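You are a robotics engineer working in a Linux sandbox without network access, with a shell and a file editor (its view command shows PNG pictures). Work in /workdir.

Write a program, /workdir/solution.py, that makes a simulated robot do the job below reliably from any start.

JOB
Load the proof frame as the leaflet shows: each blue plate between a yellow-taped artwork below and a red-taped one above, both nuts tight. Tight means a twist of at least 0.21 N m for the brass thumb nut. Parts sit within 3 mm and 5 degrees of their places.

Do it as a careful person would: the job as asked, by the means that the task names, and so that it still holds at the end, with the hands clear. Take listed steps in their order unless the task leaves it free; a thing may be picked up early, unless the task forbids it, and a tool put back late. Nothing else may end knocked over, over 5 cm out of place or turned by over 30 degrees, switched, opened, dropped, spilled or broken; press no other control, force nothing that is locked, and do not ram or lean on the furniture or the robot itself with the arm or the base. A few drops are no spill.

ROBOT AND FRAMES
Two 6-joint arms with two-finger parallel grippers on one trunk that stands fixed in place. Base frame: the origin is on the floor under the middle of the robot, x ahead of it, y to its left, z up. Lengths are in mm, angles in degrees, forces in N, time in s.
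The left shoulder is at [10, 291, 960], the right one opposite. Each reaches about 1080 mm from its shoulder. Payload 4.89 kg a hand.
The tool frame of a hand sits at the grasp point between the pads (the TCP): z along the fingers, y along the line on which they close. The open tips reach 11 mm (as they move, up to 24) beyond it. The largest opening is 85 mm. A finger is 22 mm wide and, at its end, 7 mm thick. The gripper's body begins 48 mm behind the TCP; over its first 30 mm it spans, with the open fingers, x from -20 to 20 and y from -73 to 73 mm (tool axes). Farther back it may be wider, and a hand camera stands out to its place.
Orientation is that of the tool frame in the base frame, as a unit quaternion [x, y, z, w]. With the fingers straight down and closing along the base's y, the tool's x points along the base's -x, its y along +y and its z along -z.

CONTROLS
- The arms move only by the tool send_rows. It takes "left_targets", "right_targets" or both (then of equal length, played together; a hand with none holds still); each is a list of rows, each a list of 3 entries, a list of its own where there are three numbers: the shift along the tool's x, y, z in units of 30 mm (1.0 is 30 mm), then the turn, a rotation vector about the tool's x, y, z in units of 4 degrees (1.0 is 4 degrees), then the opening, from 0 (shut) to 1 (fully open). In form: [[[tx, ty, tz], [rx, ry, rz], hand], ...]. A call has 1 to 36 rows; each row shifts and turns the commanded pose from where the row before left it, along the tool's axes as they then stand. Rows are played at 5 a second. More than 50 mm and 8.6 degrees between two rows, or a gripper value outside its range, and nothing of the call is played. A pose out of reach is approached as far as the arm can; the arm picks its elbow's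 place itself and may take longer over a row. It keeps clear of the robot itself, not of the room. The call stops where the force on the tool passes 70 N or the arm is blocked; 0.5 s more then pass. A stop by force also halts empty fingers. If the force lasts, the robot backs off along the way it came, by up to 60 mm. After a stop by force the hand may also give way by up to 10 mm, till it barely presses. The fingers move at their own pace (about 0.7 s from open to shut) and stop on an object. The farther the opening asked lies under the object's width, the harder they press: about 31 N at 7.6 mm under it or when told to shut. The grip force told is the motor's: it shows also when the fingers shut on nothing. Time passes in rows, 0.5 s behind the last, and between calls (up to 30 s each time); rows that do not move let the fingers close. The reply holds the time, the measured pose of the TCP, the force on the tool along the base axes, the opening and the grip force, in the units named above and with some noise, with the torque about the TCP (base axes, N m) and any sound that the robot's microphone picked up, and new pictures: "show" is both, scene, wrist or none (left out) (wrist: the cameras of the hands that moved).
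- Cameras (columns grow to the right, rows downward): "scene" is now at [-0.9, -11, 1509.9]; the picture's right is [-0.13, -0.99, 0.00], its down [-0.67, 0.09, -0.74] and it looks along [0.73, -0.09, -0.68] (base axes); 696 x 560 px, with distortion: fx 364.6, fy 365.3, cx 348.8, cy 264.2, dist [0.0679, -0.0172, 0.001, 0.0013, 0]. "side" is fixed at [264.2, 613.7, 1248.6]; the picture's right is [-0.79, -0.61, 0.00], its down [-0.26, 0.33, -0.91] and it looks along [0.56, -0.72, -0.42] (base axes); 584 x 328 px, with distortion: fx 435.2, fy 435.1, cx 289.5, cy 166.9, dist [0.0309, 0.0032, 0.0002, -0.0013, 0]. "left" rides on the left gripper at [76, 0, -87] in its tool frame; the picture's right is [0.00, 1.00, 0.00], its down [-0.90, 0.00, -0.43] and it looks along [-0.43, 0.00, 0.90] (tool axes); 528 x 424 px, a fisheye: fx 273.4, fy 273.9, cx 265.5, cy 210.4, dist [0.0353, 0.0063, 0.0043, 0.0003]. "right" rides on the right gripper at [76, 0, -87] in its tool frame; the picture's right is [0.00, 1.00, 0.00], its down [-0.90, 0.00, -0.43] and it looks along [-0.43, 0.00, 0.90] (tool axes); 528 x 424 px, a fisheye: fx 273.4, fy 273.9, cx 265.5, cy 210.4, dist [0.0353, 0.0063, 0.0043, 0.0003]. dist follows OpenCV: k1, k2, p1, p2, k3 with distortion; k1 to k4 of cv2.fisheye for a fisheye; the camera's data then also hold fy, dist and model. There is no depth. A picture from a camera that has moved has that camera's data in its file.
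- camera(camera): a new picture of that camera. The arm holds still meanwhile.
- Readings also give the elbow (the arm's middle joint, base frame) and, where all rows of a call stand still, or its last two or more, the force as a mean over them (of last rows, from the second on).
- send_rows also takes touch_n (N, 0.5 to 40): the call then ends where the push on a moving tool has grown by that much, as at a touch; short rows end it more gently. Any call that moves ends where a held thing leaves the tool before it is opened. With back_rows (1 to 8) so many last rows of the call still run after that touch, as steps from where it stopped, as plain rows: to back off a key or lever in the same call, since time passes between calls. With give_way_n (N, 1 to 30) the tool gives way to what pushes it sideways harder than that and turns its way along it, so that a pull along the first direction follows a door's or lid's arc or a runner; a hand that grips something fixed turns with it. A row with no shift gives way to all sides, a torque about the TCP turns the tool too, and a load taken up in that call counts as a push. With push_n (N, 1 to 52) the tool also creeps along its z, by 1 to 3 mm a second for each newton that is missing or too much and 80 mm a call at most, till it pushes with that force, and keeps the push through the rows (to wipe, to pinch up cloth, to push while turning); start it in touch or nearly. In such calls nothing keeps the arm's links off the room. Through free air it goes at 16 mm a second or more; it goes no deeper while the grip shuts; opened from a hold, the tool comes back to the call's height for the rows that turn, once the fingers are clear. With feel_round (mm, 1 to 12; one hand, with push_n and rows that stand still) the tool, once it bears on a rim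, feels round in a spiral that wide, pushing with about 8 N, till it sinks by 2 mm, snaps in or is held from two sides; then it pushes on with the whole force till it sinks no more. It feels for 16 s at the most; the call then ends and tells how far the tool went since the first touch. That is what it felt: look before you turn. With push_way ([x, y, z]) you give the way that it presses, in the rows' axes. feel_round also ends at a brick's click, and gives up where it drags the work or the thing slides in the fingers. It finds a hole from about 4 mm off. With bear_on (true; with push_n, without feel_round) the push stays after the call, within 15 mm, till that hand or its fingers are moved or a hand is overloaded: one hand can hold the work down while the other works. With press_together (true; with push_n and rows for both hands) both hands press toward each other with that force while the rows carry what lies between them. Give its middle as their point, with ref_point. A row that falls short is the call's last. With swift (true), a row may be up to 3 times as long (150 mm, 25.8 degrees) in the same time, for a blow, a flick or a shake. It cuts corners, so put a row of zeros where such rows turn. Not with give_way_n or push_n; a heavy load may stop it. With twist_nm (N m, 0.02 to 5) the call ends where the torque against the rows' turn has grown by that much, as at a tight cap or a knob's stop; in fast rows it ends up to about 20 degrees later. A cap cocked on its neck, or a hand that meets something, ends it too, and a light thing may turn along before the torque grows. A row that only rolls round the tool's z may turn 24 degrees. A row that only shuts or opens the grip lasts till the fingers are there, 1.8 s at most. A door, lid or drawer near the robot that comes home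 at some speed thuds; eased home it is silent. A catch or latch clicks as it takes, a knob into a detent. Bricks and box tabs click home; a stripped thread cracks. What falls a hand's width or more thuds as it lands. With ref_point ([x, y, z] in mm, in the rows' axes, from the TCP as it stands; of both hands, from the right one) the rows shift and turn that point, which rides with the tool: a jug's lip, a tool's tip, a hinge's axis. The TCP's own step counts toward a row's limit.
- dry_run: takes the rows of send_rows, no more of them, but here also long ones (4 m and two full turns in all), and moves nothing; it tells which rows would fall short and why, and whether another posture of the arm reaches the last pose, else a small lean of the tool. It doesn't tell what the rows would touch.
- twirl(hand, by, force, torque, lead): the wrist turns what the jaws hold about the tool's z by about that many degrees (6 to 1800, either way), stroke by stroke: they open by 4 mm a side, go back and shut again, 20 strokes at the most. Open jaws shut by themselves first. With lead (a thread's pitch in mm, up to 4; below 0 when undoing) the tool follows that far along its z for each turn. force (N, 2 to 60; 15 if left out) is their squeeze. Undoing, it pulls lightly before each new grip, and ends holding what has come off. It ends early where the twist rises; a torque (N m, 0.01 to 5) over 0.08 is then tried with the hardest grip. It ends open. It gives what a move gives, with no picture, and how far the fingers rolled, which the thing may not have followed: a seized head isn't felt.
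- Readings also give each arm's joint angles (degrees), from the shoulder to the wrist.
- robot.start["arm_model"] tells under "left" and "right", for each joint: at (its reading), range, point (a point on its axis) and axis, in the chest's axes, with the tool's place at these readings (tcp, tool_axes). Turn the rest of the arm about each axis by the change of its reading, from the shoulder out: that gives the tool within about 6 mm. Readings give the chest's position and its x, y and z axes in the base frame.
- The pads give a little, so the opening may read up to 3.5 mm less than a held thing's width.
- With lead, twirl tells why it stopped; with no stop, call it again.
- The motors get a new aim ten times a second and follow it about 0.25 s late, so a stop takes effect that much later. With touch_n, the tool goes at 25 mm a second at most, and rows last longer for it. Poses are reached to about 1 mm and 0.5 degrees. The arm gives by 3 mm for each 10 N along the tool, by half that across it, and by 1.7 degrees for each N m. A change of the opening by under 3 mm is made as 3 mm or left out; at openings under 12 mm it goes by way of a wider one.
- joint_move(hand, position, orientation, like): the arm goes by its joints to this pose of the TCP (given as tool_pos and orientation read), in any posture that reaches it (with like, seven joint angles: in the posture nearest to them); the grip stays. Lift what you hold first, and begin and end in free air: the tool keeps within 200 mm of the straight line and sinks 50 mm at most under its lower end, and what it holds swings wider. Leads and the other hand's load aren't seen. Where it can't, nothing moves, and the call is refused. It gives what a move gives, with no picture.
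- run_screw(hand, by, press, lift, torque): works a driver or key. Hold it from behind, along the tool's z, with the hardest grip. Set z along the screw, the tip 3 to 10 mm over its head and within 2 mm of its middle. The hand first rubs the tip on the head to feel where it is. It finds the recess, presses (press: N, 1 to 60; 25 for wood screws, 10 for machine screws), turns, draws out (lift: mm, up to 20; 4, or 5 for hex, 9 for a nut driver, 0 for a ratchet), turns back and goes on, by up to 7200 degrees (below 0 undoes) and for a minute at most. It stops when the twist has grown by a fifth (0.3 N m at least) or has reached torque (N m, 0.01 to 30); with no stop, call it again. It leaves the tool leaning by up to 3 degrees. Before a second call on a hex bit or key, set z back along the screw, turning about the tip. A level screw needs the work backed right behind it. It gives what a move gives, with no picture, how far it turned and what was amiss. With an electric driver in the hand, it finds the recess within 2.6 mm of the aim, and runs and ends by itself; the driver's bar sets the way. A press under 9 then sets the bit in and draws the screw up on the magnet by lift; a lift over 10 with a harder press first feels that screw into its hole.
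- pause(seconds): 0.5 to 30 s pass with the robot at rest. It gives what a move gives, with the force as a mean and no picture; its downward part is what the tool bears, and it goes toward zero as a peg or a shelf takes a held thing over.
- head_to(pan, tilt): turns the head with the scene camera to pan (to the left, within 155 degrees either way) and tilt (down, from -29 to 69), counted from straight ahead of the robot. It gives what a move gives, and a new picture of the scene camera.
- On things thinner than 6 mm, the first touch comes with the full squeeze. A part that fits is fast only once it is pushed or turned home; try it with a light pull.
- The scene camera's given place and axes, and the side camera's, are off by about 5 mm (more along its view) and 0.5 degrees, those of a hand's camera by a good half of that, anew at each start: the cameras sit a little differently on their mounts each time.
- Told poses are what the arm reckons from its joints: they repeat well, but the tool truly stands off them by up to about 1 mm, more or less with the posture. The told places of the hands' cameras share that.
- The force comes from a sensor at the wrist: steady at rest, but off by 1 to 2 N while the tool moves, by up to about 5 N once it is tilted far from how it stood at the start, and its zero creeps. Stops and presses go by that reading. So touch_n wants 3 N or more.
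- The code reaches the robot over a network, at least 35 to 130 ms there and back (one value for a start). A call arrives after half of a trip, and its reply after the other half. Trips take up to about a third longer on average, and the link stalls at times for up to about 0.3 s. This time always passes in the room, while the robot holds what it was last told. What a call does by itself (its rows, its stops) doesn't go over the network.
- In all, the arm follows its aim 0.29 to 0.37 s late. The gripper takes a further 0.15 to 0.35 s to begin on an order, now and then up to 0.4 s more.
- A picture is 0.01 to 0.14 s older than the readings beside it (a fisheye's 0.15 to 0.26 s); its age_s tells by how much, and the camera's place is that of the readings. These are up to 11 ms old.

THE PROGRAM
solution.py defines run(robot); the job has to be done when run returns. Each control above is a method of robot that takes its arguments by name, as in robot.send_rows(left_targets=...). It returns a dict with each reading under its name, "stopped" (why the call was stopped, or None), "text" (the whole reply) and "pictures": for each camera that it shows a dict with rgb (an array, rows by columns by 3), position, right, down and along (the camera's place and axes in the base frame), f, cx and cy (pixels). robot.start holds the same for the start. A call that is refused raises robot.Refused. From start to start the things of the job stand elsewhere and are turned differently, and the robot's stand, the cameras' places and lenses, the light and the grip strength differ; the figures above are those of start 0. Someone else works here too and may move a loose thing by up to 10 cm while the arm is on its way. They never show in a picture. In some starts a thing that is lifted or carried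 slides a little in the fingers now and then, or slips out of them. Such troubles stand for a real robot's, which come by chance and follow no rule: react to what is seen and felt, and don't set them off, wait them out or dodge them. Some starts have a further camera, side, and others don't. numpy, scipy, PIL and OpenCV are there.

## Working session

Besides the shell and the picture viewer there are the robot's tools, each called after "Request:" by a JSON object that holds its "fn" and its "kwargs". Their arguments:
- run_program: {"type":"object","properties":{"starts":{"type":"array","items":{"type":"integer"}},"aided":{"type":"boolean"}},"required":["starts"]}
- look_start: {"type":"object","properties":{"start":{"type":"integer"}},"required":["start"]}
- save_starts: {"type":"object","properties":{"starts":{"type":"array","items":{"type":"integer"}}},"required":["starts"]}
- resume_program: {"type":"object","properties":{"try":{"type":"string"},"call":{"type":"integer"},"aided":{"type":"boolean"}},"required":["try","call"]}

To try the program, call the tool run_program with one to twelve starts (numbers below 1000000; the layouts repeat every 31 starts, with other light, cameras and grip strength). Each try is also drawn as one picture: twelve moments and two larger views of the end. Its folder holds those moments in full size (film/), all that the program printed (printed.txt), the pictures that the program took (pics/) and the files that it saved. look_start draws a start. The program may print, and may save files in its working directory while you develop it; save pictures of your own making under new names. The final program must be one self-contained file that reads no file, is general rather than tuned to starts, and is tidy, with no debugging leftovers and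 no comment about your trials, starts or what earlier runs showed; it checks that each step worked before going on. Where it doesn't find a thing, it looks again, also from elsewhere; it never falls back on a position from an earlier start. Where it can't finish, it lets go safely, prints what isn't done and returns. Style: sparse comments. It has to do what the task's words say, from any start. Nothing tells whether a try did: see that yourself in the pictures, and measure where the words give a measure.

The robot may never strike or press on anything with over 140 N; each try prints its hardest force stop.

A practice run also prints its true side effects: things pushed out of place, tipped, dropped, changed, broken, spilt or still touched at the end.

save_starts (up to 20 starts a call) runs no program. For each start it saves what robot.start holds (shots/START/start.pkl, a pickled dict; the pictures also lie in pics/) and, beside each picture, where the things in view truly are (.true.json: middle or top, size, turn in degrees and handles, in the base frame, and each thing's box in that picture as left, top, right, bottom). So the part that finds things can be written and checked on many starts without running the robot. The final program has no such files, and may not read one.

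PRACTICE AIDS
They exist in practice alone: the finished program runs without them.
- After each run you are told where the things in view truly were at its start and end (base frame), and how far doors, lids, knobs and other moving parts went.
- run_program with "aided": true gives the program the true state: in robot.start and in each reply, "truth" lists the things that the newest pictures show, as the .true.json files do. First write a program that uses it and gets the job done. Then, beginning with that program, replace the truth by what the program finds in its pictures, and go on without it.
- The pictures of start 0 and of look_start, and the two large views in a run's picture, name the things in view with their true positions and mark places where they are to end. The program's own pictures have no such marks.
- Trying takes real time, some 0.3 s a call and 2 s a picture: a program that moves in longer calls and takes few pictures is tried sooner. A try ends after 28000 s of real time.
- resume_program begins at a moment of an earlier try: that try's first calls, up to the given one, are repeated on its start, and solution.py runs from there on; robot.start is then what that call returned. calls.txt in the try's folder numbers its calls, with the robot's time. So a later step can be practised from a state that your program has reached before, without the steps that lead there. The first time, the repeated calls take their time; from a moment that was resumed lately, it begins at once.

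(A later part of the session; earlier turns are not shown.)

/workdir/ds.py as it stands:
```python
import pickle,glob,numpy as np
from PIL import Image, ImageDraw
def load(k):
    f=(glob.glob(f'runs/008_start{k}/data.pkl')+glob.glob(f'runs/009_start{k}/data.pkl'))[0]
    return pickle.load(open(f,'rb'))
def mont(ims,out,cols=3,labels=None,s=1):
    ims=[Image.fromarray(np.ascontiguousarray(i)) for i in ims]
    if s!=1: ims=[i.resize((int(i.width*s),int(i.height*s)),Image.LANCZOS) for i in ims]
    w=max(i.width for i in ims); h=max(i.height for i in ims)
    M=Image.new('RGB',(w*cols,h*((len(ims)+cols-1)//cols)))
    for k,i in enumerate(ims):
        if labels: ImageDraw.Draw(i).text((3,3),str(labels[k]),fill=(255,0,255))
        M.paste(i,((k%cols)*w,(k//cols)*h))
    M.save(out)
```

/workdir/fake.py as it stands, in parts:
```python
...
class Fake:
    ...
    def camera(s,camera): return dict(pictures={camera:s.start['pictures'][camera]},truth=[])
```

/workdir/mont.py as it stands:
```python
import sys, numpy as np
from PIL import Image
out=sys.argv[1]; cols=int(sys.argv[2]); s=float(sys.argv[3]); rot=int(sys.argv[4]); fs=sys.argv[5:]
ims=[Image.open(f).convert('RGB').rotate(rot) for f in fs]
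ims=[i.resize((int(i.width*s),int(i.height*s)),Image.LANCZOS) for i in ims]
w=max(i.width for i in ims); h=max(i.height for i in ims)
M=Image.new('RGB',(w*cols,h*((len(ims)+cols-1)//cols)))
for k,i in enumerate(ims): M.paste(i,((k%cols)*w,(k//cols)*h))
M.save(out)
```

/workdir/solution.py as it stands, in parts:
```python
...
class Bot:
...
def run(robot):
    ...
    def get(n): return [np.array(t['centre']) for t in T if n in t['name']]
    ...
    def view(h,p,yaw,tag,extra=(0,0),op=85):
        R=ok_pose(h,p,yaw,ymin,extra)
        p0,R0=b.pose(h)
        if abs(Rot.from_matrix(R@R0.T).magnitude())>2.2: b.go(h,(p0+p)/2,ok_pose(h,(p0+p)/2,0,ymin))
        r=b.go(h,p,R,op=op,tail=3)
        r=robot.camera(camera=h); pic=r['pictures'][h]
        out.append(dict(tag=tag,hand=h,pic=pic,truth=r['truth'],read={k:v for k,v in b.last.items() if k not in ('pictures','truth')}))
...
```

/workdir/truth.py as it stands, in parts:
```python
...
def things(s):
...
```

View /workdir/tmp/m.png

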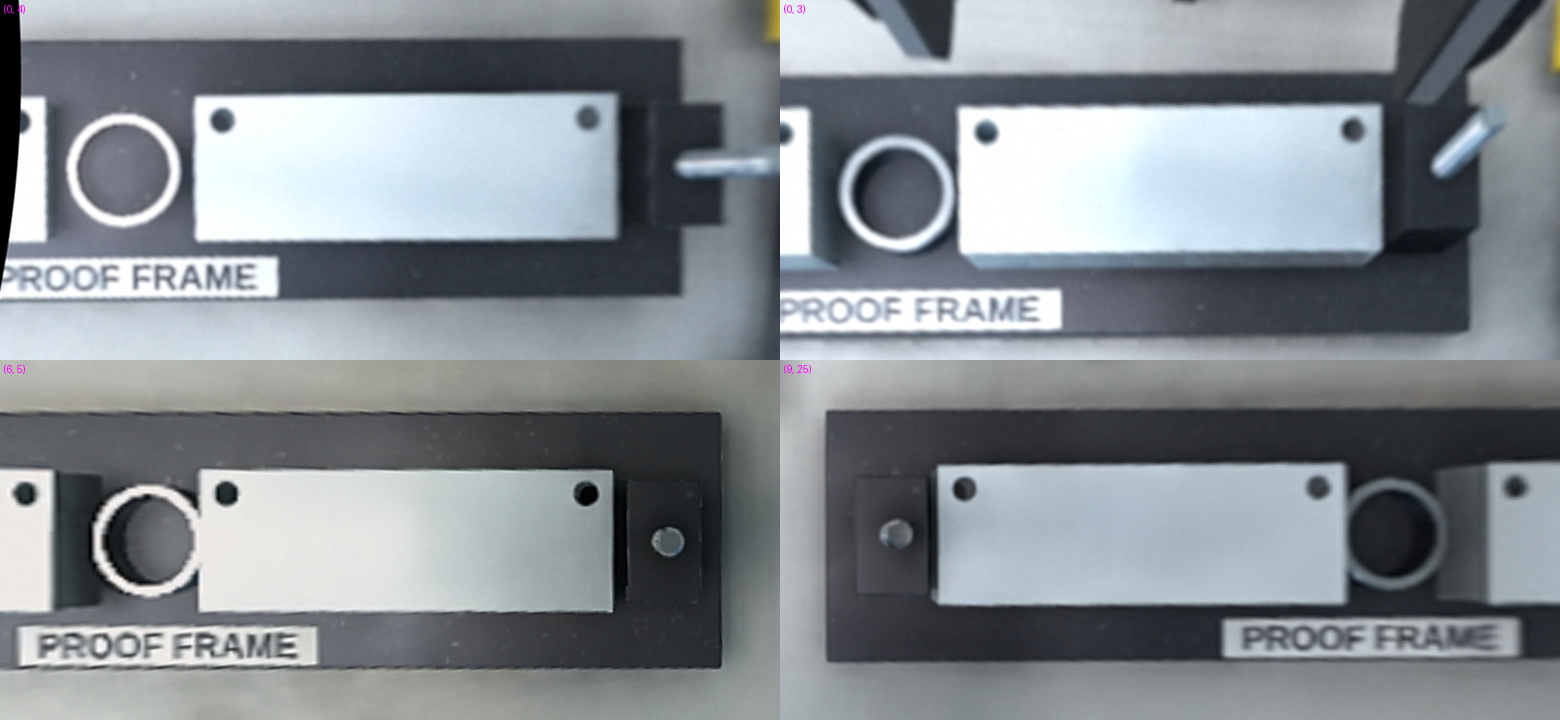

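```bash
cd /workdir && python - <<'E'
import ds,numpy as np
from scipy.spatial.transform import Rotation as Rot
np.set_printoptions(precision=2,suppress=True,linewidth=200)
for k in (0,1,6,9):
    D=ds.load(k)
    for h in ('right','left'):
        o=[]
        for d in D:
            if d['hand']!=h: continue
            p=d['pic']; R=Rot.from_quat(d['read'][h+'_orientation']).as_matrix(); t=np.array(d['read'][h+'_tool_pos'])
            C=np.array([p['right'],p['down'],p['along']]).T
            o.append(np.r_[R.T@(np.array(p['position'])-t),Rot.from_matrix(R.T@C).as_euler('zxy',degrees=True)])
        o=np.array(o); print(k,h,o.mean(0),o.std(0))
        if k==0 and h=='right': print(o[:9])
print({k:(v if k!='rgb' else v.shape) for k,v in D[3]['pic'].items()})
E
```

```text
0 right [ 76.91   0.2  -87.13  90.1    0.05 -25.56] [0.4  0.58 0.16 0.05 0.08 0.04]
[[ 77.3   -0.3  -87.2   90.1    0.   -25.56]
 [ 77.1    0.   -87.3   90.12   0.01 -25.57]
 [ 77.4    0.1  -87.1   90.12   0.05 -25.59]
 [ 76.4   -0.63 -87.1   90.25  -0.05 -25.48]
 [ 76.46   0.84 -87.02  90.02   0.18 -25.55]
 [ 77.15   0.16 -87.01  90.14   0.05 -25.61]
 [ 76.97   0.03 -87.25  90.09   0.07 -25.59]
 [ 76.7   -1.13 -86.73  90.1   -0.14 -25.56]
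 [ 76.14   1.   -87.12  90.13   0.09 -25.48]]
0 left [ 76.08  -0.27 -86.38  90.16   0.03 -25.48] [0.43 0.38 0.21 0.06 0.07 0.1 ]
1 right [ 76.68   0.35 -87.1   90.05   0.01 -25.44] [0.41 0.39 0.15 0.04 0.05 0.05]
1 left [ 76.34  -0.2  -86.52  90.05   0.05 -25.47] [0.36 0.31 0.12 0.05 0.05 0.04]
6 right [ 76.65   0.51 -87.13  90.03   0.03 -25.48] [0.61 0.41 0.23 0.04 0.04 0.06]
6 left [ 76.3   -0.34 -86.47  90.01   0.01 -25.48] [0.39 0.36 0.21 0.06 0.04 0.04]
9 right [ 76.55  -0.53 -87.07  90.01   0.03 -25.57] [0.43 0.47 0.21 0.06 0.09 0.06]
9 left [ 76.1    0.15 -86.34  90.05  -0.04 -25.58] [0.32 0.46 0.16 0.06 0.08 0.09]
{'position': array([ 805.5, -162.8,  937. ]), 'right': array([0., 1., 0.]), 'down': array([ 0.9 , -0.  ,  0.43]), 'along': array([ 0.43, -0.  , -0.9 ]), 'f': 273.4, 'cx': 265.5, 'cy': 210.4, 'fy': 273.9, 'dist': array([0.04, 0.01, 0.  , 0.  ]), 'model': 'fisheye', 'age_s': 0.177, 'rgb': (424, 528, 3)}
```

```bash
mkdir -p /workdir/src && cd /workdir && cat > src/a_geom.py <<'E'
"""Loads the proof frame: meter, pins, artworks and plates, lid, thumb nuts."""
import itertools

import cv2
import numpy as np
from scipy import ndimage
from scipy.optimize import least_squares
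from scipy.spatial.transform import Rotation

HANDS = ('left', 'right')
SIDE = {'left': 1, 'right': -1}
UP = np.array([0., 0., 1.])
DOWN = np.diag([-1., 1., -1.])


# ---------------------------------------------------------------- geometry

def turn(vector):
    return Rotation.from_rotvec(vector, degrees=True).as_matrix()


def turn_vector(R):
    return Rotation.from_matrix(R).as_rotvec(degrees=True)


def pose(p=(0, 0, 0), R=np.eye(3)):
    T = np.eye(4)
    T[:3, :3], T[:3, 3] = R, p
    return T


def flat(x, y, z, yaw=0.):
    return pose((x, y, z), turn([0, 0, yaw]))


def yaw_of(T):
    return np.degrees(np.arctan2(T[1, 0], T[0, 0]))


def tilt_of(T):
    return np.degrees(np.arccos(np.clip(T[2, 2], -1, 1)))


def wrap(angle):
    return (angle + 180) % 360 - 180


def apply(T, P):
    return np.asarray(P, float) @ T[:3, :3].T + T[:3, 3]


def inverse(T):
    return pose(-T[:3, :3].T @ T[:3, 3], T[:3, :3].T)


def nudge(T, step):
    """T shifted and turned along its own axes."""
    return T @ pose(step[:3], turn(step[3:6]))


def shifted(T, offset):
    return pose(T[:3, 3] + offset, T[:3, :3])


def raised(T, height):
    return shifted(T, height * UP)


def norm(v):
    return np.linalg.norm(v, axis=-1)


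def apart(A, B):
    return norm(A[:2, 3] - B[:2, 3])

E
cat > src/b_view.py <<'E'

# ---------------------------------------------------------------- pictures

def tip_length(opening):
    """How far the fingertips reach beyond the TCP."""
    return np.interp(opening, [0, 15, 29, 40, 56, 70, 85], [23.8, 24.2, 23.5, 22.5, 19.8, 16.2, 10.9])


def gripper_blocks(opening):
    """The gripper as convex blocks, each a list of corners in the tool frame."""
    tip, w = tip_length(opening), opening / 2

    def block(*levels):
        return [(sx * x, y, z) for x, ys, z in levels for sx in (-1, 1) for y in ys]

    blocks = [block((20, (-40, 40), -48), (38, (-42, 42), -80), (38, (-42, 42), -140))]
    for s in (-1, 1):
        blocks.append(block((11, (s * w, s * (w + 7)), tip), (11, (s * w, s * (w + 7)), tip - 18)))
        blocks.append(block((11, (s * w, s * (w + 7)), tip - 18), (14, (s * w, s * (w + 22)), tip - 40)))
        blocks.append(block((19, (s * (w + 1), s * (w + 24)), tip - 39), (20, (s * 8, s * (50 + w * .55)), -70)))
    return [np.array(b, float) for b in blocks]


class View:
    """A picture, the pose of its camera and the pixels that show the room."""

    def __init__(self, picture, tool=None, mount=None, opening=85):
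        self.f = np.array([picture['f'], picture['fy']])
        self.centre = np.array([picture['cx'], picture['cy']])
        self.dist = np.array(picture['dist'], float)
        self.fisheye = picture['model'] == 'fisheye'
        self.tool = tool
        self.T = camera_pose(picture) if tool is None else tool @ mount
        rgb = picture['rgb'].astype(np.float32)
        mask = np.ones(rgb.shape[:2], np.uint8)
        if tool is not None:
            for corners in gripper_blocks(opening):
                lines = corners[:, None, None] + (corners[None] - corners[:, None])[:, :, None] * np.linspace(0, 1, 4)[:, None]
                uv = self.pixels(apply(inverse(mount), lines.reshape(-1, 3)))
                cv2.fillConvexPoly(mask, cv2.convexHull(uv.round().astype(np.int32)), 0)
            v, u = np.indices(mask.shape)
            mask[np.hypot(u - self.centre[0], v - self.centre[1]) > .585 * mask.shape[1]] = 0
        self.mask = cv2.erode(mask, np.ones((9, 9), np.uint8), borderValue=0) > 0
        self.rgb = rgb / self.white(rgb)

    def white(self, rgb):
        """The colour of the pale surfaces, which make up most of a picture."""
        seen = rgb[self.mask][::7] + 1
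        level = seen.mean(1)
        pale = (level > np.percentile(level, 45)) & (np.ptp(seen, axis=1) < .35 * level)
        return np.median(seen[pale] if pale.sum() > 50 else seen, axis=0)

    def pixels(self, c):
        d = self.dist
        if self.fisheye:
            r = np.hypot(c[..., 0], c[..., 1]) + 1e-9
            a = np.arctan2(r, c[..., 2])
            q = a * a
            xy = c[..., :2] * (a * (1 + q * (d[0] + q * (d[1] + q * (d[2] + q * d[3])))) / r)[..., None]
        else:
            x, y = np.moveaxis(np.clip(c[..., :2] / np.maximum(c[..., 2:], 1), -1.7, 1.7), -1, 0)
            q = x * x + y * y
            k = 1 + q * (d[0] + q * (d[1] + q * d[4]))
            xy = np.stack([x * k + 2 * d[2] * x * y + d[3] * (q + 2 * x * x),
                           y * k + 2 * d[3] * x * y + d[2] * (q + 2 * y * y)], -1)
        return xy * self.f + self.centre

    def project(self, P):
        return self.pixels(apply(inverse(self.T), P))

    def read(self, uv, image=None):
        """Values at pixel positions (rows x columns x 2), and whether they show the room."""
        uv = np.ascontiguousarray(uv, np.float32)
        values = cv2.remap(self.rgb if image is None else image, uv, None, cv2.INTER_LINEAR)
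        return values, cv2.remap(self.mask.view(np.uint8), uv, None, cv2.INTER_NEAREST) > 0

    def colours(self, P):
        values, seen = self.read(self.project(P)[None])
        return values[0], seen[0]


def camera_pose(picture):
    axes = np.array([picture['right'], picture['down'], picture['along']], float).T
    return pose(picture['position'], Rotation.from_matrix(axes).as_matrix())


# ---------------------------------------------------------------- fitting outlines

# An outline is an array with a row for each edge point: place (3), outward normal (3),
# colour weights that are higher inside than outside (3), height of the wall below the edge.
BRIGHT = np.array([1., 1., 1.]) / 3
DARK = -BRIGHT


def line(a, b, tone, wall=0., step=3.):
    """An edge from a to b with the inside on its left."""
    a, b = np.array(a, float), np.array(b, float)
    n = max(2, int(norm(b - a) / step))
    P = a + np.linspace(1.5, norm(b - a) - 1.5, n)[:, None] * (b - a) / norm(b - a)
    out = np.cross(b - a, UP) / norm(b - a)
    return np.hstack([P, np.tile(np.r_[out, tone, wall], (n, 1))])


def rectangle(x0, x1, y0, y1, z, tone, wall=0., step=3.):
    corners = [(x0, y0, z), (x1, y0, z), (x1, y1, z), (x0, y1, z)]
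    return np.vstack([line(a, b, tone, wall, step) for a, b in zip(corners, corners[1:] + corners[:1])])


def circle(x, y, z, r, tone, wall=0., count=24, span=(0, 360)):
    a = np.radians(np.linspace(*span, count, endpoint=False))
    out = np.stack([np.cos(a), np.sin(a), 0 * a], 1)
    return np.hstack([[x, y, z] + r * out, out, np.tile(np.r_[tone, wall], (count, 1))])


def find_edges(view, T, outline, reach, least=.025):
    """Where the outline's edges are in the picture: rows used, pixels, normals, and how many were in view."""
    P, out = outline[:, :3], outline[:, 3:6]
    uv = view.project(apply(T, P))
    along = view.project(apply(T, P + np.cross(UP, out) * .2)) - uv
    along /= norm(along)[:, None] + 1e-9
    normal = along[:, ::-1] * [1, -1]
    normal *= np.sign(((view.project(apply(T, P + out * .2)) - uv) * normal).sum(1))[:, None]
    wall = ((view.project(apply(T, P - UP * np.abs(outline[:, 9:]))) - uv) * normal).sum(1)
    offsets = np.arange(-reach - 1.5, reach + 1.6, .5)
    grid = uv[:, None] + offsets[:, None] * normal[:, None]
    strips = [view.read(grid + k * along[:, None]) for k in (-1, 0, 1)]
    profile = sum((values * outline[:, None, 6:9]).sum(2) for values, _ in strips) / 3
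    middle = len(offsets) // 2
    seen = strips[1][1][:, middle - 3:middle + 4].all(1)
    seen &= (wall < .4) | ((wall > 3.5) & (outline[:, 9] > 0))
    slope = -ndimage.gaussian_filter1d(profile, 1.3, axis=1, order=1, mode='nearest') * 2
    slope[~ndimage.binary_erosion(strips[1][1], np.ones((1, 5)), border_value=1)] = 0
    peaks = (slope[:, 1:-1] >= slope[:, :-2]) & (slope[:, 1:-1] > slope[:, 2:])
    merit = np.where(peaks, slope[:, 1:-1], 0) * np.exp(-(offsets[1:-1] / (reach + 1)) ** 2)
    best = merit.argmax(1) + 1
    rows = np.arange(len(P))
    a, b, c = (slope[rows, best + k] for k in (-1, 0, 1))
    shift = offsets[best] + .25 * (a - c) / np.minimum(a - 2 * b + c, -1e-9)
    used = seen & (merit.max(1) > 0) & (b > least)
    return used, (uv + shift[:, None] * normal)[used], normal[used], seen.sum()


def fit(views, T, outline, free=(0, 1, 5), reaches=(8, 4, 2), slack=(30, 30, 30, 15, 15, 15)):
    """Moves T along its free axes until the outline lies on the pictures' edges.

    Returns the pose and the share of the edge points in view that agree with it."""
    free, start = list(free), T
    slack = np.array(slack, float)[free]

    def moved(x):
        step = np.zeros(6)
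        step[free] = x
        return nudge(start, step)

    x, share = np.zeros(len(free)), 0.
    for reach in reaches:
        found = [(v, *find_edges(v, moved(x), outline, reach)) for v in views]

        def misfit(x):
            T = moved(x)
            return np.concatenate([((v.project(apply(T, outline[used, :3])) - uv) * normal).sum(1)
                                   for v, used, uv, normal, _ in found] + [x / slack])

        result = least_squares(misfit, x, loss='cauchy', f_scale=reach / 5, max_nfev=15)
        x = result.x
        in_view = sum(f[4] for f in found)
        share = (np.abs(result.fun[:-len(x)]) < .8).sum() / max(in_view, .2 * len(outline))
    return moved(x), share

E
cat > build.py <<'E'
import glob,sys
out=sys.argv[1] if len(sys.argv)>1 else 'solution.py'
extra=sys.argv[2:]
open(out,'w').write(''.join(open(f).read() for f in sorted(glob.glob('src/[a-z]_*.py'))+extra).rstrip()+'\n')
E
cat > dv.py <<'E'
import subprocess,importlib,sys,numpy as np,cv2,pickle,glob
subprocess.run([sys.executable,'build.py','lib.py'])
from lib import *
import lib,ds
np.set_printoptions(precision=2,suppress=True,linewidth=200)
def toolpose(r,h): return pose(r[h+'_tool_pos'],Rotation.from_quat(r[h+'_orientation']).as_matrix())
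def truth(d):
    T=d['truth']; return T['things'] if isinstance(T,dict) else T
def alltruth(k):
    from truth import things
    return things(k)
def mounts(D):
    M={}
    for h in HANDS:
        d=[d for d in D if d['hand']==h][0]; M[h]=inverse(toolpose(d['read'],h))@camera_pose(d['pic'])
    return M
def mkview(d,M):
    h=d['hand']
    if h is None: return View(d['pic'])
    return View(d['pic'],toolpose(d['read'],h),M[h],d['read'][h+'_opening'])
def img(v,gain=170): return np.clip(v.rgb*gain,0,255).astype(np.uint8)
def draw(v,items,s=2,mask=True,crop=None):
    im=img(v)
    if mask:
        e=v.mask^ndimage.binary_erosion(v.mask); im[e]=(0,255,0)
    im=cv2.resize(im,None,fx=s,fy=s,interpolation=cv2.INTER_CUBIC)
    for T,o in items:
        for u in v.project(apply(T,o[:,:3])):
            q=((u+.5)*s-.5)
            if np.abs(q).max()<5000: cv2.circle(im,(int(round(q[0])),int(round(q[1]))),1,(255,0,255),-1)
    if crop is not None:
        c=(v.project(np.array(crop[0],float))*s).astype(int); r=crop[1]*s
        im=cv2.copyMakeBorder(im,4*r,4*r,4*r,4*r,cv2.BORDER_CONSTANT); c=np.clip(c,-3*r,np.array(im.shape[1::-1])-5*r)+4*r
        im=im[c[1]-r:c[1]+r,c[0]-r:c[0]+r]
    return im
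def rectify(v,T,w,h,res=.25,gain=170):
    X,Y=np.meshgrid(np.arange(-w/2,w/2,res),np.arange(h/2,-h/2,-res))
    val,seen=v.read(v.project(apply(T,np.stack([X,Y,0*X],-1))))
    return np.clip(val*gain,0,255).astype(np.uint8),seen
E
python - <<'E'
from dv import *
D=ds.load(0); M=mounts(D)
ims=[draw(mkview(D[i],M),[],1) for i in (3,10,12,15,24,30)]
ds.mont(ims,'tmp/m.png',3)
E
```

```text
(no output)
```

View /workdir/tmp/m.png

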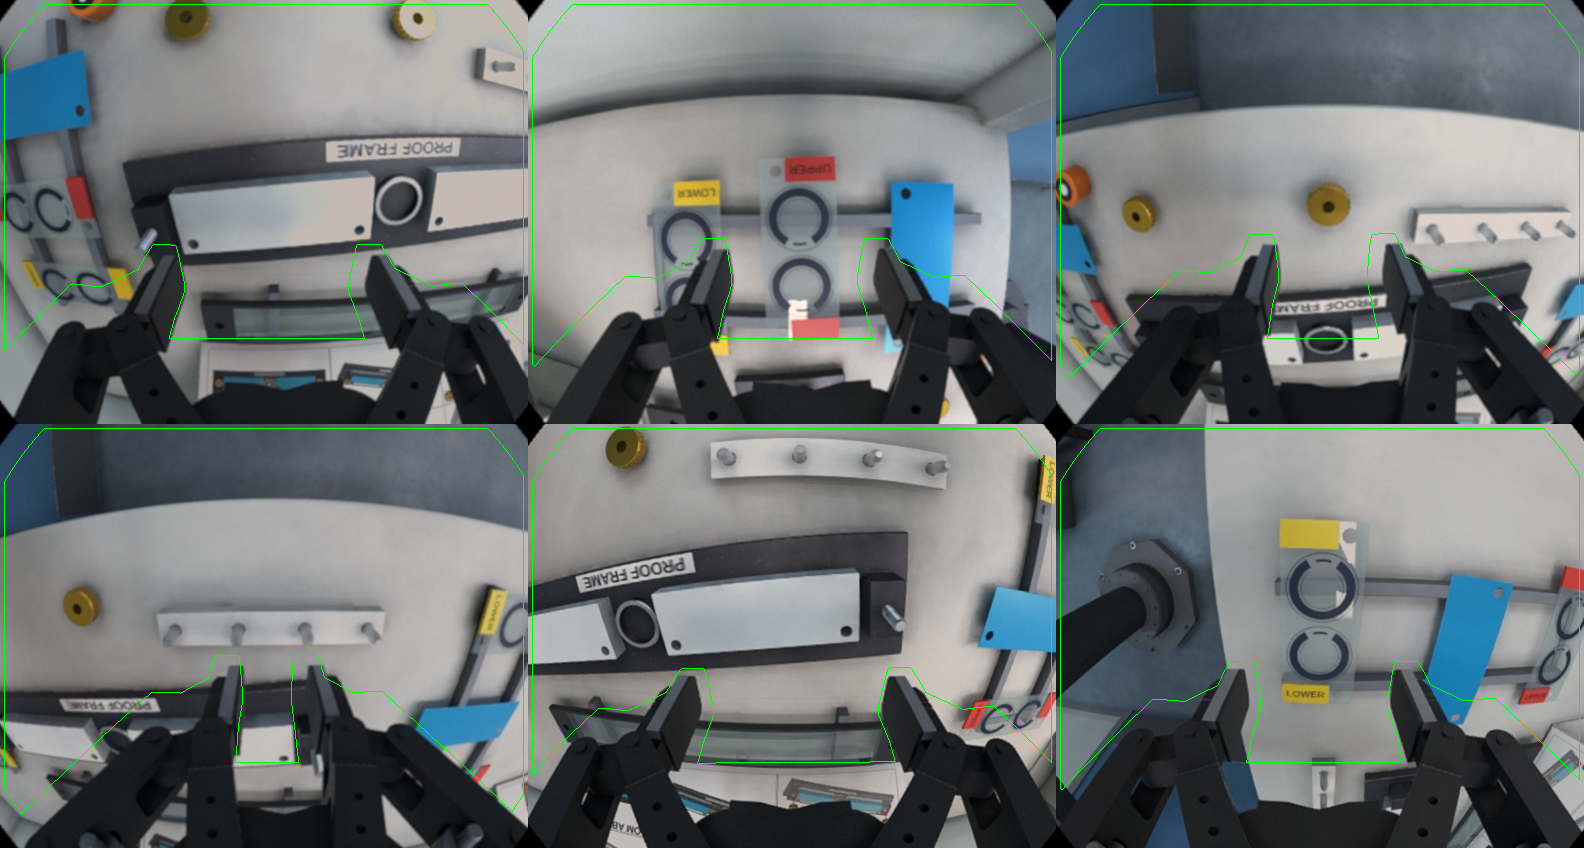

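```bash
cd /workdir && python - <<'E'
s=open('src/b_view.py').read()
s=s.replace("blocks = [block((20, (-40, 40), -48), (38, (-42, 42), -80), (38, (-42, 42), -140))]","blocks = [block((15, (-38, 38), -56), (37, (-38, 38), -70), (38, (-42, 42), -140))]")
s=s.replace("block((19, (s * (w + 1), s * (w + 24)), tip - 39), (20, (s * 8, s * (50 + w * .55)), -70))","block((16, (s * (w + 1), s * (w + 24)), tip - 41), (20, (s * 10, s * (45 + w * .6)), -66))")
s+='''
def calibrate(views, mount, T, outline):
    """Fits the camera's mount on the hand together with the pose of a level thing seen from several sides."""
    slack = np.array([4, 4, 3, .4, .4, .4, 30, 30, 2, 15])

    def moved(x):
        for v in views:
            v.T = v.tool @ nudge(mount, x)
        return nudge(T, [*x[6:9], 0, 0, x[9]])

    x = np.zeros(10)
    for reach in (10, 6, 3, 2):
        found = [(v, *find_edges(v, moved(x), outline, reach)) for v in views]

        def misfit(x):
            thing = moved(x)
            return np.concatenate([((v.project(apply(thing, outline[used, :3])) - uv) * normal).sum(1)
                                   for v, used, uv, normal, _ in found] + [x / slack])

        result = least_squares(misfit, x, loss='cauchy', f_scale=reach / 5, max_nfev=15)
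        x = result.x
    return nudge(mount, x), moved(x), (np.abs(result.fun) < .8).sum() / max(sum(f[4] for f in found), 200)

'''
open('src/b_view.py','w').write(s)
E
cat > t_cal.py <<'E'
from dv import *
G={}
for s in (-1,1):
    x0,x1=sorted((s*25,s*165))
    G['ped near',s]=line((x0,-24,30),(x1,-24,30),BRIGHT,18)
    G['ped far',s]=line((x1,24,30),(x0,24,30),BRIGHT,18)
    G['ped xhi',s]=line((x1,-24,30),(x1,24,30),BRIGHT,18,2)
    G['ped xlo',s]=line((x0,24,30),(x0,-24,30),BRIGHT,18,2)
for x in (-156,-34,34,156): G['hole',x]=circle(x,16,30,4.1,DARK)
G['plate near',0]=line((-205,-48,12),(205,-48,12),DARK,-12,6)
G['plate far',0]=line((205,48,12),(-205,48,12),DARK,-12,6)
G['plate xhi',0]=line((205,-48,12),(205,48,12),DARK,-12)
G['plate xlo',0]=line((-205,48,12),(-205,-48,12),DARK,-12)
O=np.vstack(list(G.values()))
acc={k:[] for k in G}
for k in (0,1,3,6,7,9,11):
    D=ds.load(k); M=mounts(D); b=[t for t in alltruth(k) if 'base' in t['name']][0]
    T0=flat(*b['centre'][:2],740,b['yaw'])
    for h in ('right','left'):
        V=[mkview(d,M) for d in D if d['hand']==h and d['tag']=='cal']
        m,T,sh=calibrate(V,M[h],T0,O)
        d=inverse(M[h])@m
        print(k,h,'mount',m[:3,3]-[76,0,-87],turn_vector(d[:3,:3]),'base',T[:3,3]-T0[:3,3],round(yaw_of(T),2),round(sh,2))
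        for v in V:
            for g,o in G.items():
                used,uv,n,_=find_edges(v,T,o,2)
                if used.sum()<4: continue
                P=apply(T,o[used,:3]); p=v.project(P); sc=((v.project(apply(T,o[used,:3]+o[used,3:6]))-p)*n).sum(1)
                r=((uv-p)*n).sum(1)/sc
                if g[0]=='hole' and used.sum()>20:
                    acc[g].append(np.linalg.lstsq(np.c_[o[used,3:5],np.ones(len(r))],r,rcond=None)[0])
                elif g[0]!='hole': acc[g].append([np.median(r)])
for g in G: print(g,len(acc[g]),np.median(acc[g],0),np.std(acc[g],0))
E
time python t_cal.py
```

```text
0 right mount [ 0.81 -3.78  1.55] [-0.05 -0.26  0.24] base [-0.01  0.33 -0.69] -84.9 0.89
0 left mount [-1.04  0.75  1.58] [ 0.2   0.19 -0.25] base [ 0.08  0.27 -1.43] -84.74 0.96
1 right mount [-0.92 -2.07  0.44] [-0.13  0.34  0.24] base [-0.67  1.11 -1.12] 87.85 0.93
1 left mount [-0.34  1.67  1.55] [-0.07 -0.08  0.45] base [-0.64  0.42 -1.63] 87.78 0.93
3 right mount [-0.63  0.47  0.21] [-0.17  0.17 -0.06] base [-0.41 -0.33 -1.49] -93.27 0.94
3 left mount [ 2.85 -1.3  -5.36] [0.14 0.   0.1 ] base [-0.44 -0.22 -1.04] -93.39 0.95
6 right mount [ 0.23  0.65 -1.88] [ 0.07 -0.12 -0.49] base [-0.5   0.14 -1.02] -90.52 0.96
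6 left mount [ 2.22 -1.12  1.24] [-0.23  0.1  -0.08] base [-0.51  0.45 -0.83] -90.72 0.95
7 right mount [-2.18  3.47  7.56] [-0.12 -0.06  0.23] base [ 0.35 -0.14 -0.7 ] -86.0 0.95
7 left mount [-1.79  1.56 -1.29] [-0.12  0.23  0.01] base [-0.82 -0.4  -0.83] -85.61 0.95
9 right mount [ 0.08 -2.   -1.19] [-0.16  0.22 -0.21] base [-0.06  0.49 -1.27] -90.08 0.97
9 left mount [-0.7  -1.24 -2.71] [0.2  0.01 0.33] base [-0.83  0.57 -2.04] -90.11 0.95
11 right mount [-0.37  5.    0.66] [0.   0.09 0.13] base [ 0.05 -0.06 -0.77] -94.15 0.96
11 left mount [0.14 0.12 0.39] [-0.08 -0.    0.23] base [-0.28  0.21 -0.26] -94.56 0.95
('ped near', -1) 70 [0.08] [0.17]
('ped far', -1) 76 [0.09] [0.13]
('ped xhi', -1) 82 [0.17] [0.24]
('ped xlo', -1) 49 [0.01] [0.38]
('ped near', 1) 72 [0.06] [0.16]
('ped far', 1) 76 [0.06] [0.15]
('ped xhi', 1) 51 [0.05] [0.36]
('ped xlo', 1) 73 [0.22] [0.31]
('hole', -156) 51 [ 0.21 -0.1  -0.18] [0.2  0.18 0.18]
('hole', -34) 77 [-0.01 -0.1  -0.24] [0.3  0.16 0.16]
('hole', 34) 77 [-0.08 -0.11 -0.22] [0.35 0.17 0.17]
('hole', 156) 54 [-0.31 -0.1  -0.15] [0.45 0.21 0.3 ]
('plate near', 0) 48 [0.11] [0.19]
('plate far', 0) 78 [0.1] [0.29]
('plate xhi', 0) 56 [0.3] [0.8]
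('plate xlo', 0) 44 [0.21] [0.58]
real	0m5.462s
user	0m9.065s
sys	0m0.228s
```

```bash
cd /workdir && cat > src/d_arm.py <<'E'

# ---------------------------------------------------------------- arms

class Trouble(Exception):
    """A step went wrong and may be tried again."""


def leaning(lean):
    """The turn that tips the wrist toward the horizontal vector lean by its length in degrees."""
    return turn([-lean[1], lean[0], 0])


def hand_pose(p, yaw=0., lean=(0, 0)):
    """At yaw 0 the jaws close along y and the camera is on the robot's side."""
    return pose(p, leaning(lean) @ turn([0, 0, yaw]) @ DOWN)


def yaw_and_lean(T):
    back = -T[:3, 2]
    lean = back[:2] / (norm(back[:2]) + 1e-12) * np.degrees(np.arccos(np.clip(back[2], -1, 1)))
    return yaw_of(leaning(lean).T @ T[:3, :3] @ DOWN), lean


def wrist_of(T):
    return T[..., :3, 3] - 242 * T[..., :3, 2]


def spare_reach(hand, T):
    """How much farther the elbow could stretch at these tool poses."""
    d = wrist_of(T) - [60, 420 * SIDE[hand], 960]
    heading = np.arctan2(d[..., 1], d[..., 0]) + SIDE[hand] * np.arcsin(134 / np.maximum(norm(d[..., :2]), 135))
    ahead = np.stack([np.cos(heading), np.sin(heading), 0 * heading], -1)
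    link = np.cross(np.cross(UP, ahead), T[..., :3, 2])
    link *= (np.sign((link * ahead).sum(-1)) / norm(link))[..., None]
    d = d - 100 * link
    return 812 - np.hypot((d * ahead).sum(-1), d[..., 2])


class Arm:
    def __init__(self, robot, hand):
        self.robot, self.hand = robot, hand
        self.update(robot.start)
        self.aim = self.T
        self.asked = min(self.opening, 85.)
        self.mount = inverse(self.T) @ camera_pose(robot.start['pictures'][hand])

    def update(self, reply):
        def reading(name):
            return reply[f'{self.hand}_{name}']

        self.T = pose(reading('tool_pos'), Rotation.from_quat(reading('orientation')).as_matrix())
        self.force = np.array(reply.get(f'{self.hand}_mean force') or reading('force'), float)
        self.opening, self.squeeze = reading('opening'), reading('gripper_force')
        self.stopped, self.text = reply.get('stopped'), reply.get('text', '')

    def command(self, name, **arguments):
        self.update(getattr(self.robot, name)(**arguments))
        self.aim = self.T

    def play(self, poses, **options):
        """Sends the poses as rows. True if they ran to their end."""
        for first in range(0, len(poses), 36):
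            rows, aim = [], self.aim
            for T in poses[first:first + 36]:
                step = inverse(aim) @ T
                rows.append([list(step[:3, 3] / 30), list(turn_vector(step[:3, :3]) / 4), self.asked / 85])
                aim = T
            self.command('send_rows', **{self.hand + '_targets': rows}, **options)
            if self.stopped:
                return False
            if 'push_n' not in options and 'give_way_n' not in options:
                self.aim = aim
        return True

    def path(self, goals, step=40., angle=8.):
        """Poses through the goals, with the wrist never rolling through its back side."""
        poses, start = [], self.aim
        for goal in goals:
            (yaw0, lean0), (yaw1, lean1) = yaw_and_lean(start), yaw_and_lean(goal)
            shift = goal[:3, 3] - start[:3, 3]
            n = int(max(norm(shift) / step, (abs(yaw1 - yaw0) + norm(lean1 - lean0)) / angle)) + 1
            poses += [hand_pose(start[:3, 3] + s * shift, yaw0 + s * (yaw1 - yaw0), lean0 + s * (lean1 - lean0))
                      for s in np.arange(1, n + 1) / n]
            start = goal
        return poses

    def move(self, *goals, opening=None, step=40., angle=8., rest=0):
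        """A move through free air."""
        if opening is not None:
            self.asked = float(np.clip(opening, 0, 85))
        if not self.play(self.path(goals, step, angle) + [goals[-1]] * rest):
            raise Trouble(f'the {self.hand} arm was stopped: {self.stopped}')
        error = inverse(self.aim) @ self.T
        share = 1. if norm(error[:3, 3]) > 3 else .25
        self.aim = nudge(self.aim, share * np.r_[error[:3, 3], turn_vector(error[:3, :3])])

    def feel(self, goal, force=4., step=3.):
        """A slow move that ends at a touch. True if it touched."""
        return not self.play(self.path([goal], step, 2.), touch_n=force)

    def grip(self, opening, rows=3):
        self.asked = float(np.clip(opening, 0, 85))
        self.play([self.aim] * rows)

    def press(self, force, rows=6, **options):
        self.play([self.aim] * rows, push_n=force, **options)

    def look(self):
        picture = self.robot.camera(camera=self.hand)['pictures'][self.hand]
        return View(picture, self.T, self.mount, self.opening)

E
cat > src/c_parts.py <<'E'

# ---------------------------------------------------------------- the parts

# Each part's frame lies under its middle: x along its length, y toward its register holes.
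PEDESTALS = (-95., 95.)
PIN_HOLES = (-156., -34., 34., 156.)
STUDS = (-183., 183.)
HOLE_Y, DECK, STUD_TOP = 16., 30., 61.

BASE = np.vstack([rectangle(x - 70, x + 70, -24, 24, DECK, BRIGHT, 18) for x in PEDESTALS]
                 + [circle(x, HOLE_Y, DECK, 3.9, DARK) for x in PIN_HOLES]
                 + [rectangle(-205, 205, -48, 48, 12, DARK, -12, 8)])

E
cat > exp_common.py <<'E'

import pickle
def truth_of(r, name):
    T = r['truth']; T = T['things'] if isinstance(T, dict) else T
    return [t for t in T if name in t['name']]
def show(a, tag, full=False):
    print(tag, a.T[:3, 3].round(1), 'F', a.force, 'op', a.opening, a.squeeze, a.stopped or '', a.text[:900] if full else '')
def okpose(hand, p, yaw, ymin=-1e9, extra=(0, 0), axis=None):
    best = None
    opts = [np.array([lx, ly], float) for lx in range(0, -45, -5) for ly in range(-40, 45, 5)] if axis is None else [np.array(axis) * k for k in range(-40, 41, 2)]
    for l in sorted(opts, key=norm):
        T = hand_pose(p, yaw, l + extra)
        if spare_reach(hand, T) > 6 and wrist_of(T)[1] > ymin: return T
def aided_cal(a, robot, ymin):
    b = truth_of(robot.start, 'base')[0]; T0 = flat(*b['centre'][:2], 740, b['yaw'])
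    c = T0[:3, 3] + [0, 95 * SIDE[a.hand], 0]; V = []
    a.move(okpose(a.hand, [c[0] - 60, c[1], 950], 0, ymin))
    for yaw, z, ex in ((0, 190, (0, 0)), (-90, 110, (0, 0)), (0, 110, (-20, 0)), (90, 110, (0, 0))):
        a.move(okpose(a.hand, c + z * UP, yaw, ymin, ex), rest=3); V.append(a.look())
    a.mount, T, sh = calibrate(V, a.mount, T0, BASE)
    print('cal', a.mount[:3, 3].round(2), T[:3, 3].round(2), round(yaw_of(T), 2), sh)
    return T
E
cat > exp1.py <<'E'

def run(robot):
    np.set_printoptions(precision=2, suppress=True)
    L, R = Arm(robot, 'left'), Arm(robot, 'right')
    L.move(hand_pose([450, 500, 1000]))
    lid = truth_of(robot.start, 'lid')[0]['centre']; ymin = lid[1] - 265
    B = aided_cal(R, robot, ymin); a = R
    B[2, 3] = 740
    # heights by touch
    for name, p in (('pedestal', (95, -5, 30)), ('plate', (100, 38, 12)), ('ring floor', (0, 0, 24))):
        q = apply(B, p)
        a.move(hand_pose([q[0], q[1], 850], -90), opening=0); a.move(hand_pose(q + 32 * UP, -90))
        a.feel(hand_pose(q + 5 * UP, -90), 3, 1); show(a, name + ' %.1f' % (a.T[2, 3] - 23.8 - 740))
        a.move(hand_pose([q[0], q[1], 850], -90))
    m = np.array(truth_of(robot.start, 'meter')[0]['centre'])
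    a.move(hand_pose([m[0], m[1], 850]), opening=55); a.move(hand_pose([m[0], m[1], 774]), rest=2); a.grip(0); show(a, 'meter grip')
    a.move(hand_pose([m[0], m[1], 850])); q = apply(B, (0, 0, 0))
    a.move(hand_pose([q[0], q[1], 850], -90), rest=3); a.look()
    a.move(hand_pose([q[0], q[1], 805], -90), rest=2)
    a.feel(hand_pose([q[0], q[1], 778], -90), 4, 1.5); show(a, 'meter down', True)
    a.press(10, feel_round=4); show(a, 'meter feel', True)
    a.grip(45); a.move(hand_pose([q[0], q[1], 850], -90), rest=3); a.look()
    pins = sorted([np.array(t['centre']) for t in truth_of(robot.start, 'pin')], key=lambda p: p[1])
    for i, (p, x, off) in enumerate(zip(pins, (156, 34, -34, -156), ((0, 0), (1, 0), (0, -2), (1.5, 1.5)))):
        a.move(hand_pose([p[0], p[1], 850]), opening=24); a.move(hand_pose([p[0], p[1], 786]), rest=2); a.grip(0); show(a, 'pin grip')
        g = a.T[:3, 3] - [p[0], p[1], 740]; g[1] = 0
        a.move(hand_pose([p[0], p[1], 860])); q = apply(B, (x, 16, 30)) + g + [*off, 0]
        a.move(hand_pose([q[0], q[1], 860])); a.move(hand_pose(q + 4 * UP), rest=3); a.look(); print('err', a.T[:3, 3] - q)
        a.feel(hand_pose(q - 25 * UP), 4, 1.5); show(a, 'pin down %.1f' % (a.T[2, 3] - q[2]))
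        a.press(10, feel_round=4); show(a, 'pin feel %s' % (a.T[:3, 3] - q), i < 2)
        a.look(); a.grip(24); a.move(hand_pose([q[0], q[1], 860]), rest=3); a.look()
E
python build.py solution.py exp_common.py exp1.py && python -c "import solution"
```

```text
(no output)
```

Request:
{"fn": "run_program", "kwargs": {"starts": [0], "aided": true}}

```text
start 0: the program ran to its end; ended at 167 s after 86 calls; force stops 0; side effects: none; picture: runs/010_start0/film.png
truly, at the start (base frame, mm): proof frame base middle [812.0, -187.0, 771.0], turned -85.0 degrees; yellow-taped lower artwork middle [696.0, 200.0, 755.0], turned -92.0 degrees; red-taped upper artwork middle [925.0, 184.0, 755.0], turned -91.0 degrees; small blue test plate middle [812.0, 167.0, 754.0], turned -94.0 degrees; register pin middle [700.0, 27.0, 757.0], turned -90.0 degrees; register pin middle [700.0, -18.0, 757.0], turned -90.0 degrees; yellow-taped lower artwork middle [908.0, -485.0, 755.0], turned -89.0 degrees; red-taped upper artwork middle [821.0, -502.0, 755.0], turned -88.0 degrees; small blue test plate middle [723.0, -485.0, 754.0], turned -90.0 degrees; register pin middle [700.0, -63.0, 757.0], turned -90.0 degrees; register pin middle [700.0, -108.0, 757.0], turned -90.0 degrees; orange light meter middle [658.0, -408.0, 750.0], turned -165.0 degrees; clear pressure lid middle [940.0, -150.0, 758.0], turned -90.0 degrees; brass thumb nut middle [680.0, -185.0, 747.0], turned 160.0 degrees; brass thumb nut middle [686.0, -337.0, 747.0], turned -113.0 degrees
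truly, at the end (base frame, mm): proof frame base middle [812.0, -187.0, 771.0], turned -85.0 degrees; yellow-taped lower artwork middle [696.0, 200.0, 755.0], turned -92.0 degrees; red-taped upper artwork middle [925.0, 184.0, 755.0], turned -91.0 degrees; small blue test plate middle [812.0, 167.0, 754.0], turned -94.0 degrees; register pin middle [814.0, -30.0, 770.0], turned -79.0 degrees; register pin middle [825.0, -151.0, 770.0], turned -74.0 degrees; yellow-taped lower artwork middle [908.0, -485.0, 755.0], turned -89.0 degrees; red-taped upper artwork middle [821.0, -502.0, 755.0], turned -88.0 degrees; small blue test plate middle [723.0, -485.0, 754.0], turned -90.0 degrees; register pin middle [831.0, -219.0, 770.0], turned -89.0 degrees; register pin middle [842.0, -341.0, 770.0], turned -89.0 degrees; orange light meter middle [812.0, -186.0, 763.0], turned 106.0 degrees; clear pressure lid middle [940.0, -150.0, 758.0], turned -90.0 degrees; brass thumb nut middle [680.0, -185.0, 747.0], turned 160.0 degrees; brass thumb nut middle [686.0, -337.0, 747.0], turned -113.0 degrees; proof frame leaflet middle [1086.0, -150.0, 873.0], turned -90.0 degrees
ad pan, tilt
pin grip [700.  -63.1 786.4] F [0.16 0.22 0.44] op 8.0 30.9  
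err [-0.27  0.11  4.3 ]
pin down -2.2 [ 831.4 -219.3  814.2] F [ 0.  -0.2  0.8] op 8.0 31.1 stopped in row 6 (right hand): the force on the tool changed by as much as was asked; the commanded pose now lies on the row's line, as far along as the tool got 
pin feel [ -1.27  -0.69 -17.2 ] [ 830.2 -219.8  799.2] F [-0.94  0.18  6.87] op 8.0 30.9 stopped in row 6 (right hand): it sank and bears again, or is held from two sides; the commanded pose is now the measured one clock: 116.0
left_tool_pos: [450.7, 499.6, 1000.0]
left_orientation: [0.0, 1.0, 0.0, 0.0]
left_force: [0.1, -0.1, 0.3]
left_mean force: [0.21, 0.21, 0.51]
left_moment: [0.02, 0.01, -0.01]
left_opening: 85.2
left_gripper_force: 0.1
left_joint angles: [-31.2, -12.7, 0.0, 122.5, 109.7, 90.0, -31.2]
left_elbow: [-16.0, 366.0, 1375.1]
right_tool_pos: [830.2, -219.8, 799.2]
right_orientation: [0.0, 1.0, 0.006, 0.008]
right_force: [0.9, 1.3, 1.6]
right_mean force: [-0.94, 0.18, 6.87]
right_moment: [-0.05, 0.03, 0.0]
right_opening: 8.0
right_gripper_force: 30.9
right_joint angles: [4.7, 51.8, 0.0, 66.2, 118.9, 89.4, 4.6]
right_elbow: [392.1, -385.9, 1223.3]
right joints allow a turn about the tool's z of: [170.0, -180.0]
the right tool went since the first touch: [-1.0, -0.7, -0.4]
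chest position: [-0.0, -0.1, 960.1]
chest axes: [[1.0, -0.0001, 0.0], [0.0001, 1.0, -0.0001], [0.0, 0.0001, 1.0]]
h
pin grip [700.1 -18.3 786.1] F [0.32 0.62 0.63] op 8.0 30.3  
err [ 0.04 -0.58  4.2 ]
pin down -1.2 [ 824.3 -153.7  814.9] F [0.2 0.  1.5] op 8.0 30.7 stopped in row 7 (right hand): the force on the tool changed by as much as was asked; the commanded pose now lies on the row's line, as far along as the tool got 
pin feel [  0.24   2.32 -19.3 ] [ 824.3 -151.1  796.8] F [0.41 0.7  7.44] op 7.7 30.9 stopped in row 6 (right hand): it sank and bears again, or is held from two sides; the commanded pose is now the measured one 
pin grip [699.8  27.1 786. ] F [-0.09  0.01  0.39] op 8.0 30.9  
err [ 0.72 -0.22  4.  ]
pin down -1.1 [813.9 -28.9 814.9] F [0.4 0.1 1.3] op 8.0 30.6 stopped in row 7 (right hand): the force on the tool changed by as much as was asked; the commanded pose now lies on the row's line, as far along as the tool got 
pin feel [  0.62  -1.82 -18.2 ] [814.2 -30.3 797.8] F [-0.58  0.44  6.98] op 8.0 30.7 stopped in row 6 (right hand): it sank and bears again, or is held from two sides; the commanded pose is now the measured one
```

```bash
cd /workdir && grep -E "^(cal|pedestal|plate|ring|meter|pin|err|the right tool)" runs/010_start0/printed.txt | cut -c1-190; ls runs/010_start0/pics | grep png | tr '\n' ' '; grep -n "camera" runs/010_start0/calls.txt | cut -c1-60 | tail -3; tail -2 runs/010_start0/calls.txt | cut -c1-200; P=$(ls runs/010_start0/pics/*right.png | tail -n +6); python mont.py tmp/m.png 4 0.75 0 $(echo $P | cut -d' ' -f1-5,12-14)
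```

```text
cal [ 76.77  -4.31 -85.68] [ 811.29 -186.8   739.52] -84.51 0.9462686567164179
pedestal 29.1 [ 815.4 -281.7  792.9] F [0. 0. 0.] op 0.0 24.8 stopped in row 12 (right hand): the force on the tool changed by as much as was asked; the commanded pose now lies on the row's 
plate 13.0 [ 858.6 -282.4  776.8] F [0.1 0.5 0.7] op 0.0 25.2 stopped in row 11 (right hand): the force on the tool changed by as much as was asked; the commanded pose now lies on the row's 
ring floor 13.0 [ 811.5 -186.5  776.8] F [ 0.4 -0.2  0.6] op 0.0 25.4 stopped in row 22 (right hand): the force on the tool changed by as much as was asked; the commanded pose now lies on th
meter grip [ 657.4 -407.7  773.9] F [-0.08 -0.1   0.24] op 30.8 30.6  
meter down [ 811.8 -186.5  786.8] F [0.  0.5 1.2] op 30.8 31.2 stopped in row 15 (right hand): the force on the tool changed by as much as was asked; the commanded pose now lies on the row's
meter feel [ 812.3 -185.6  786.9] F [0.11 0.22 7.87] op 30.8 31.2 stopped in row 6 (right hand): it sank and bears again, or is held from two sides; the commanded pose is now the measured on
the right tool went since the first touch: [0.6, 1.0, 0.1]
pin grip [ 699.7 -107.8  786. ] F [-0.1  -0.11  1.12] op 8.0 31.6  
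err [0.16 0.25 3.8 ]
pin down -17.1 [ 842.1 -340.5  798.9] F [ 0.2 -0.2  1.1] op 8.0 30.5 stopped in row 18 (right hand): the force on the tool changed by as much as was asked; the commanded pose now lies on the
pin feel [ -0.64   0.25 -17.6 ] [ 841.2 -340.3  798.4] F [-0.44  0.4   7.96] op 8.0 30.9 stopped in row 6 (right hand): it sank and bears again, or is held from two sides; the commanded pose
the right tool went since the first touch: [-1.0, 0.0, -0.4]
pin grip [700.  -63.1 786.4] F [0.16 0.22 0.44] op 8.0 30.9  
err [-0.27  0.11  4.3 ]
pin down -2.2 [ 831.4 -219.3  814.2] F [ 0.  -0.2  0.8] op 8.0 31.1 stopped in row 6 (right hand): the force on the tool changed by as much as was asked; the commanded pose now lies on the r
pin feel [ -1.27  -0.69 -17.2 ] [ 830.2 -219.8  799.2] F [-0.94  0.18  6.87] op 8.0 30.9 stopped in row 6 (right hand): it sank and bears again, or is held from two sides; the commanded pose
the right tool went since the first touch: [-1.0, -0.7, -0.4]
pin grip [700.1 -18.3 786.1] F [0.32 0.62 0.63] op 8.0 30.3  
err [ 0.04 -0.58  4.2 ]
pin down -1.2 [ 824.3 -153.7  814.9] F [0.2 0.  1.5] op 8.0 30.7 stopped in row 7 (right hand): the force on the tool changed by as much as was asked; the commanded pose now lies on the row'
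pin feel [  0.24   2.32 -19.3 ] [ 824.3 -151.1  796.8] F [0.41 0.7  7.44] op 7.7 30.9 stopped in row 6 (right hand): it sank and bears again, or is held from two sides; the commanded pose is
pin grip [699.8  27.1 786. ] F [-0.09  0.01  0.39] op 8.0 30.9  
err [ 0.72 -0.22  4.  ]
pin down -1.1 [813.9 -28.9 814.9] F [0.4 0.1 1.3] op 8.0 30.6 stopped in row 7 (right hand): the force on the tool changed by as much as was asked; the commanded pose now lies on the row's l
pin feel [  0.62  -1.82 -18.2 ] [814.2 -30.3 797.8] F [-0.58  0.44  6.98] op 8.0 30.7 stopped in row 6 (right hand): it sank and bears again, or is held from two sides; the commanded pose is
000_left.png 000_right.png 000_scene.png 000_side.png 005_right.png 008_right.png 010_right.png 013_right.png 037_right.png 045_right.png 054_right.png 059_right.png 062_right.png 071_right.png 075_right.png 078_right.png 086_right.png 091_right.png 094_right.png 102_right.png 106_right.png 109_right.png 80:80 154.3 s camera
83:83 162.7 s camera
86:86 166.7 s camera
85 166.6 s send_rows
86 166.7 s camera
```

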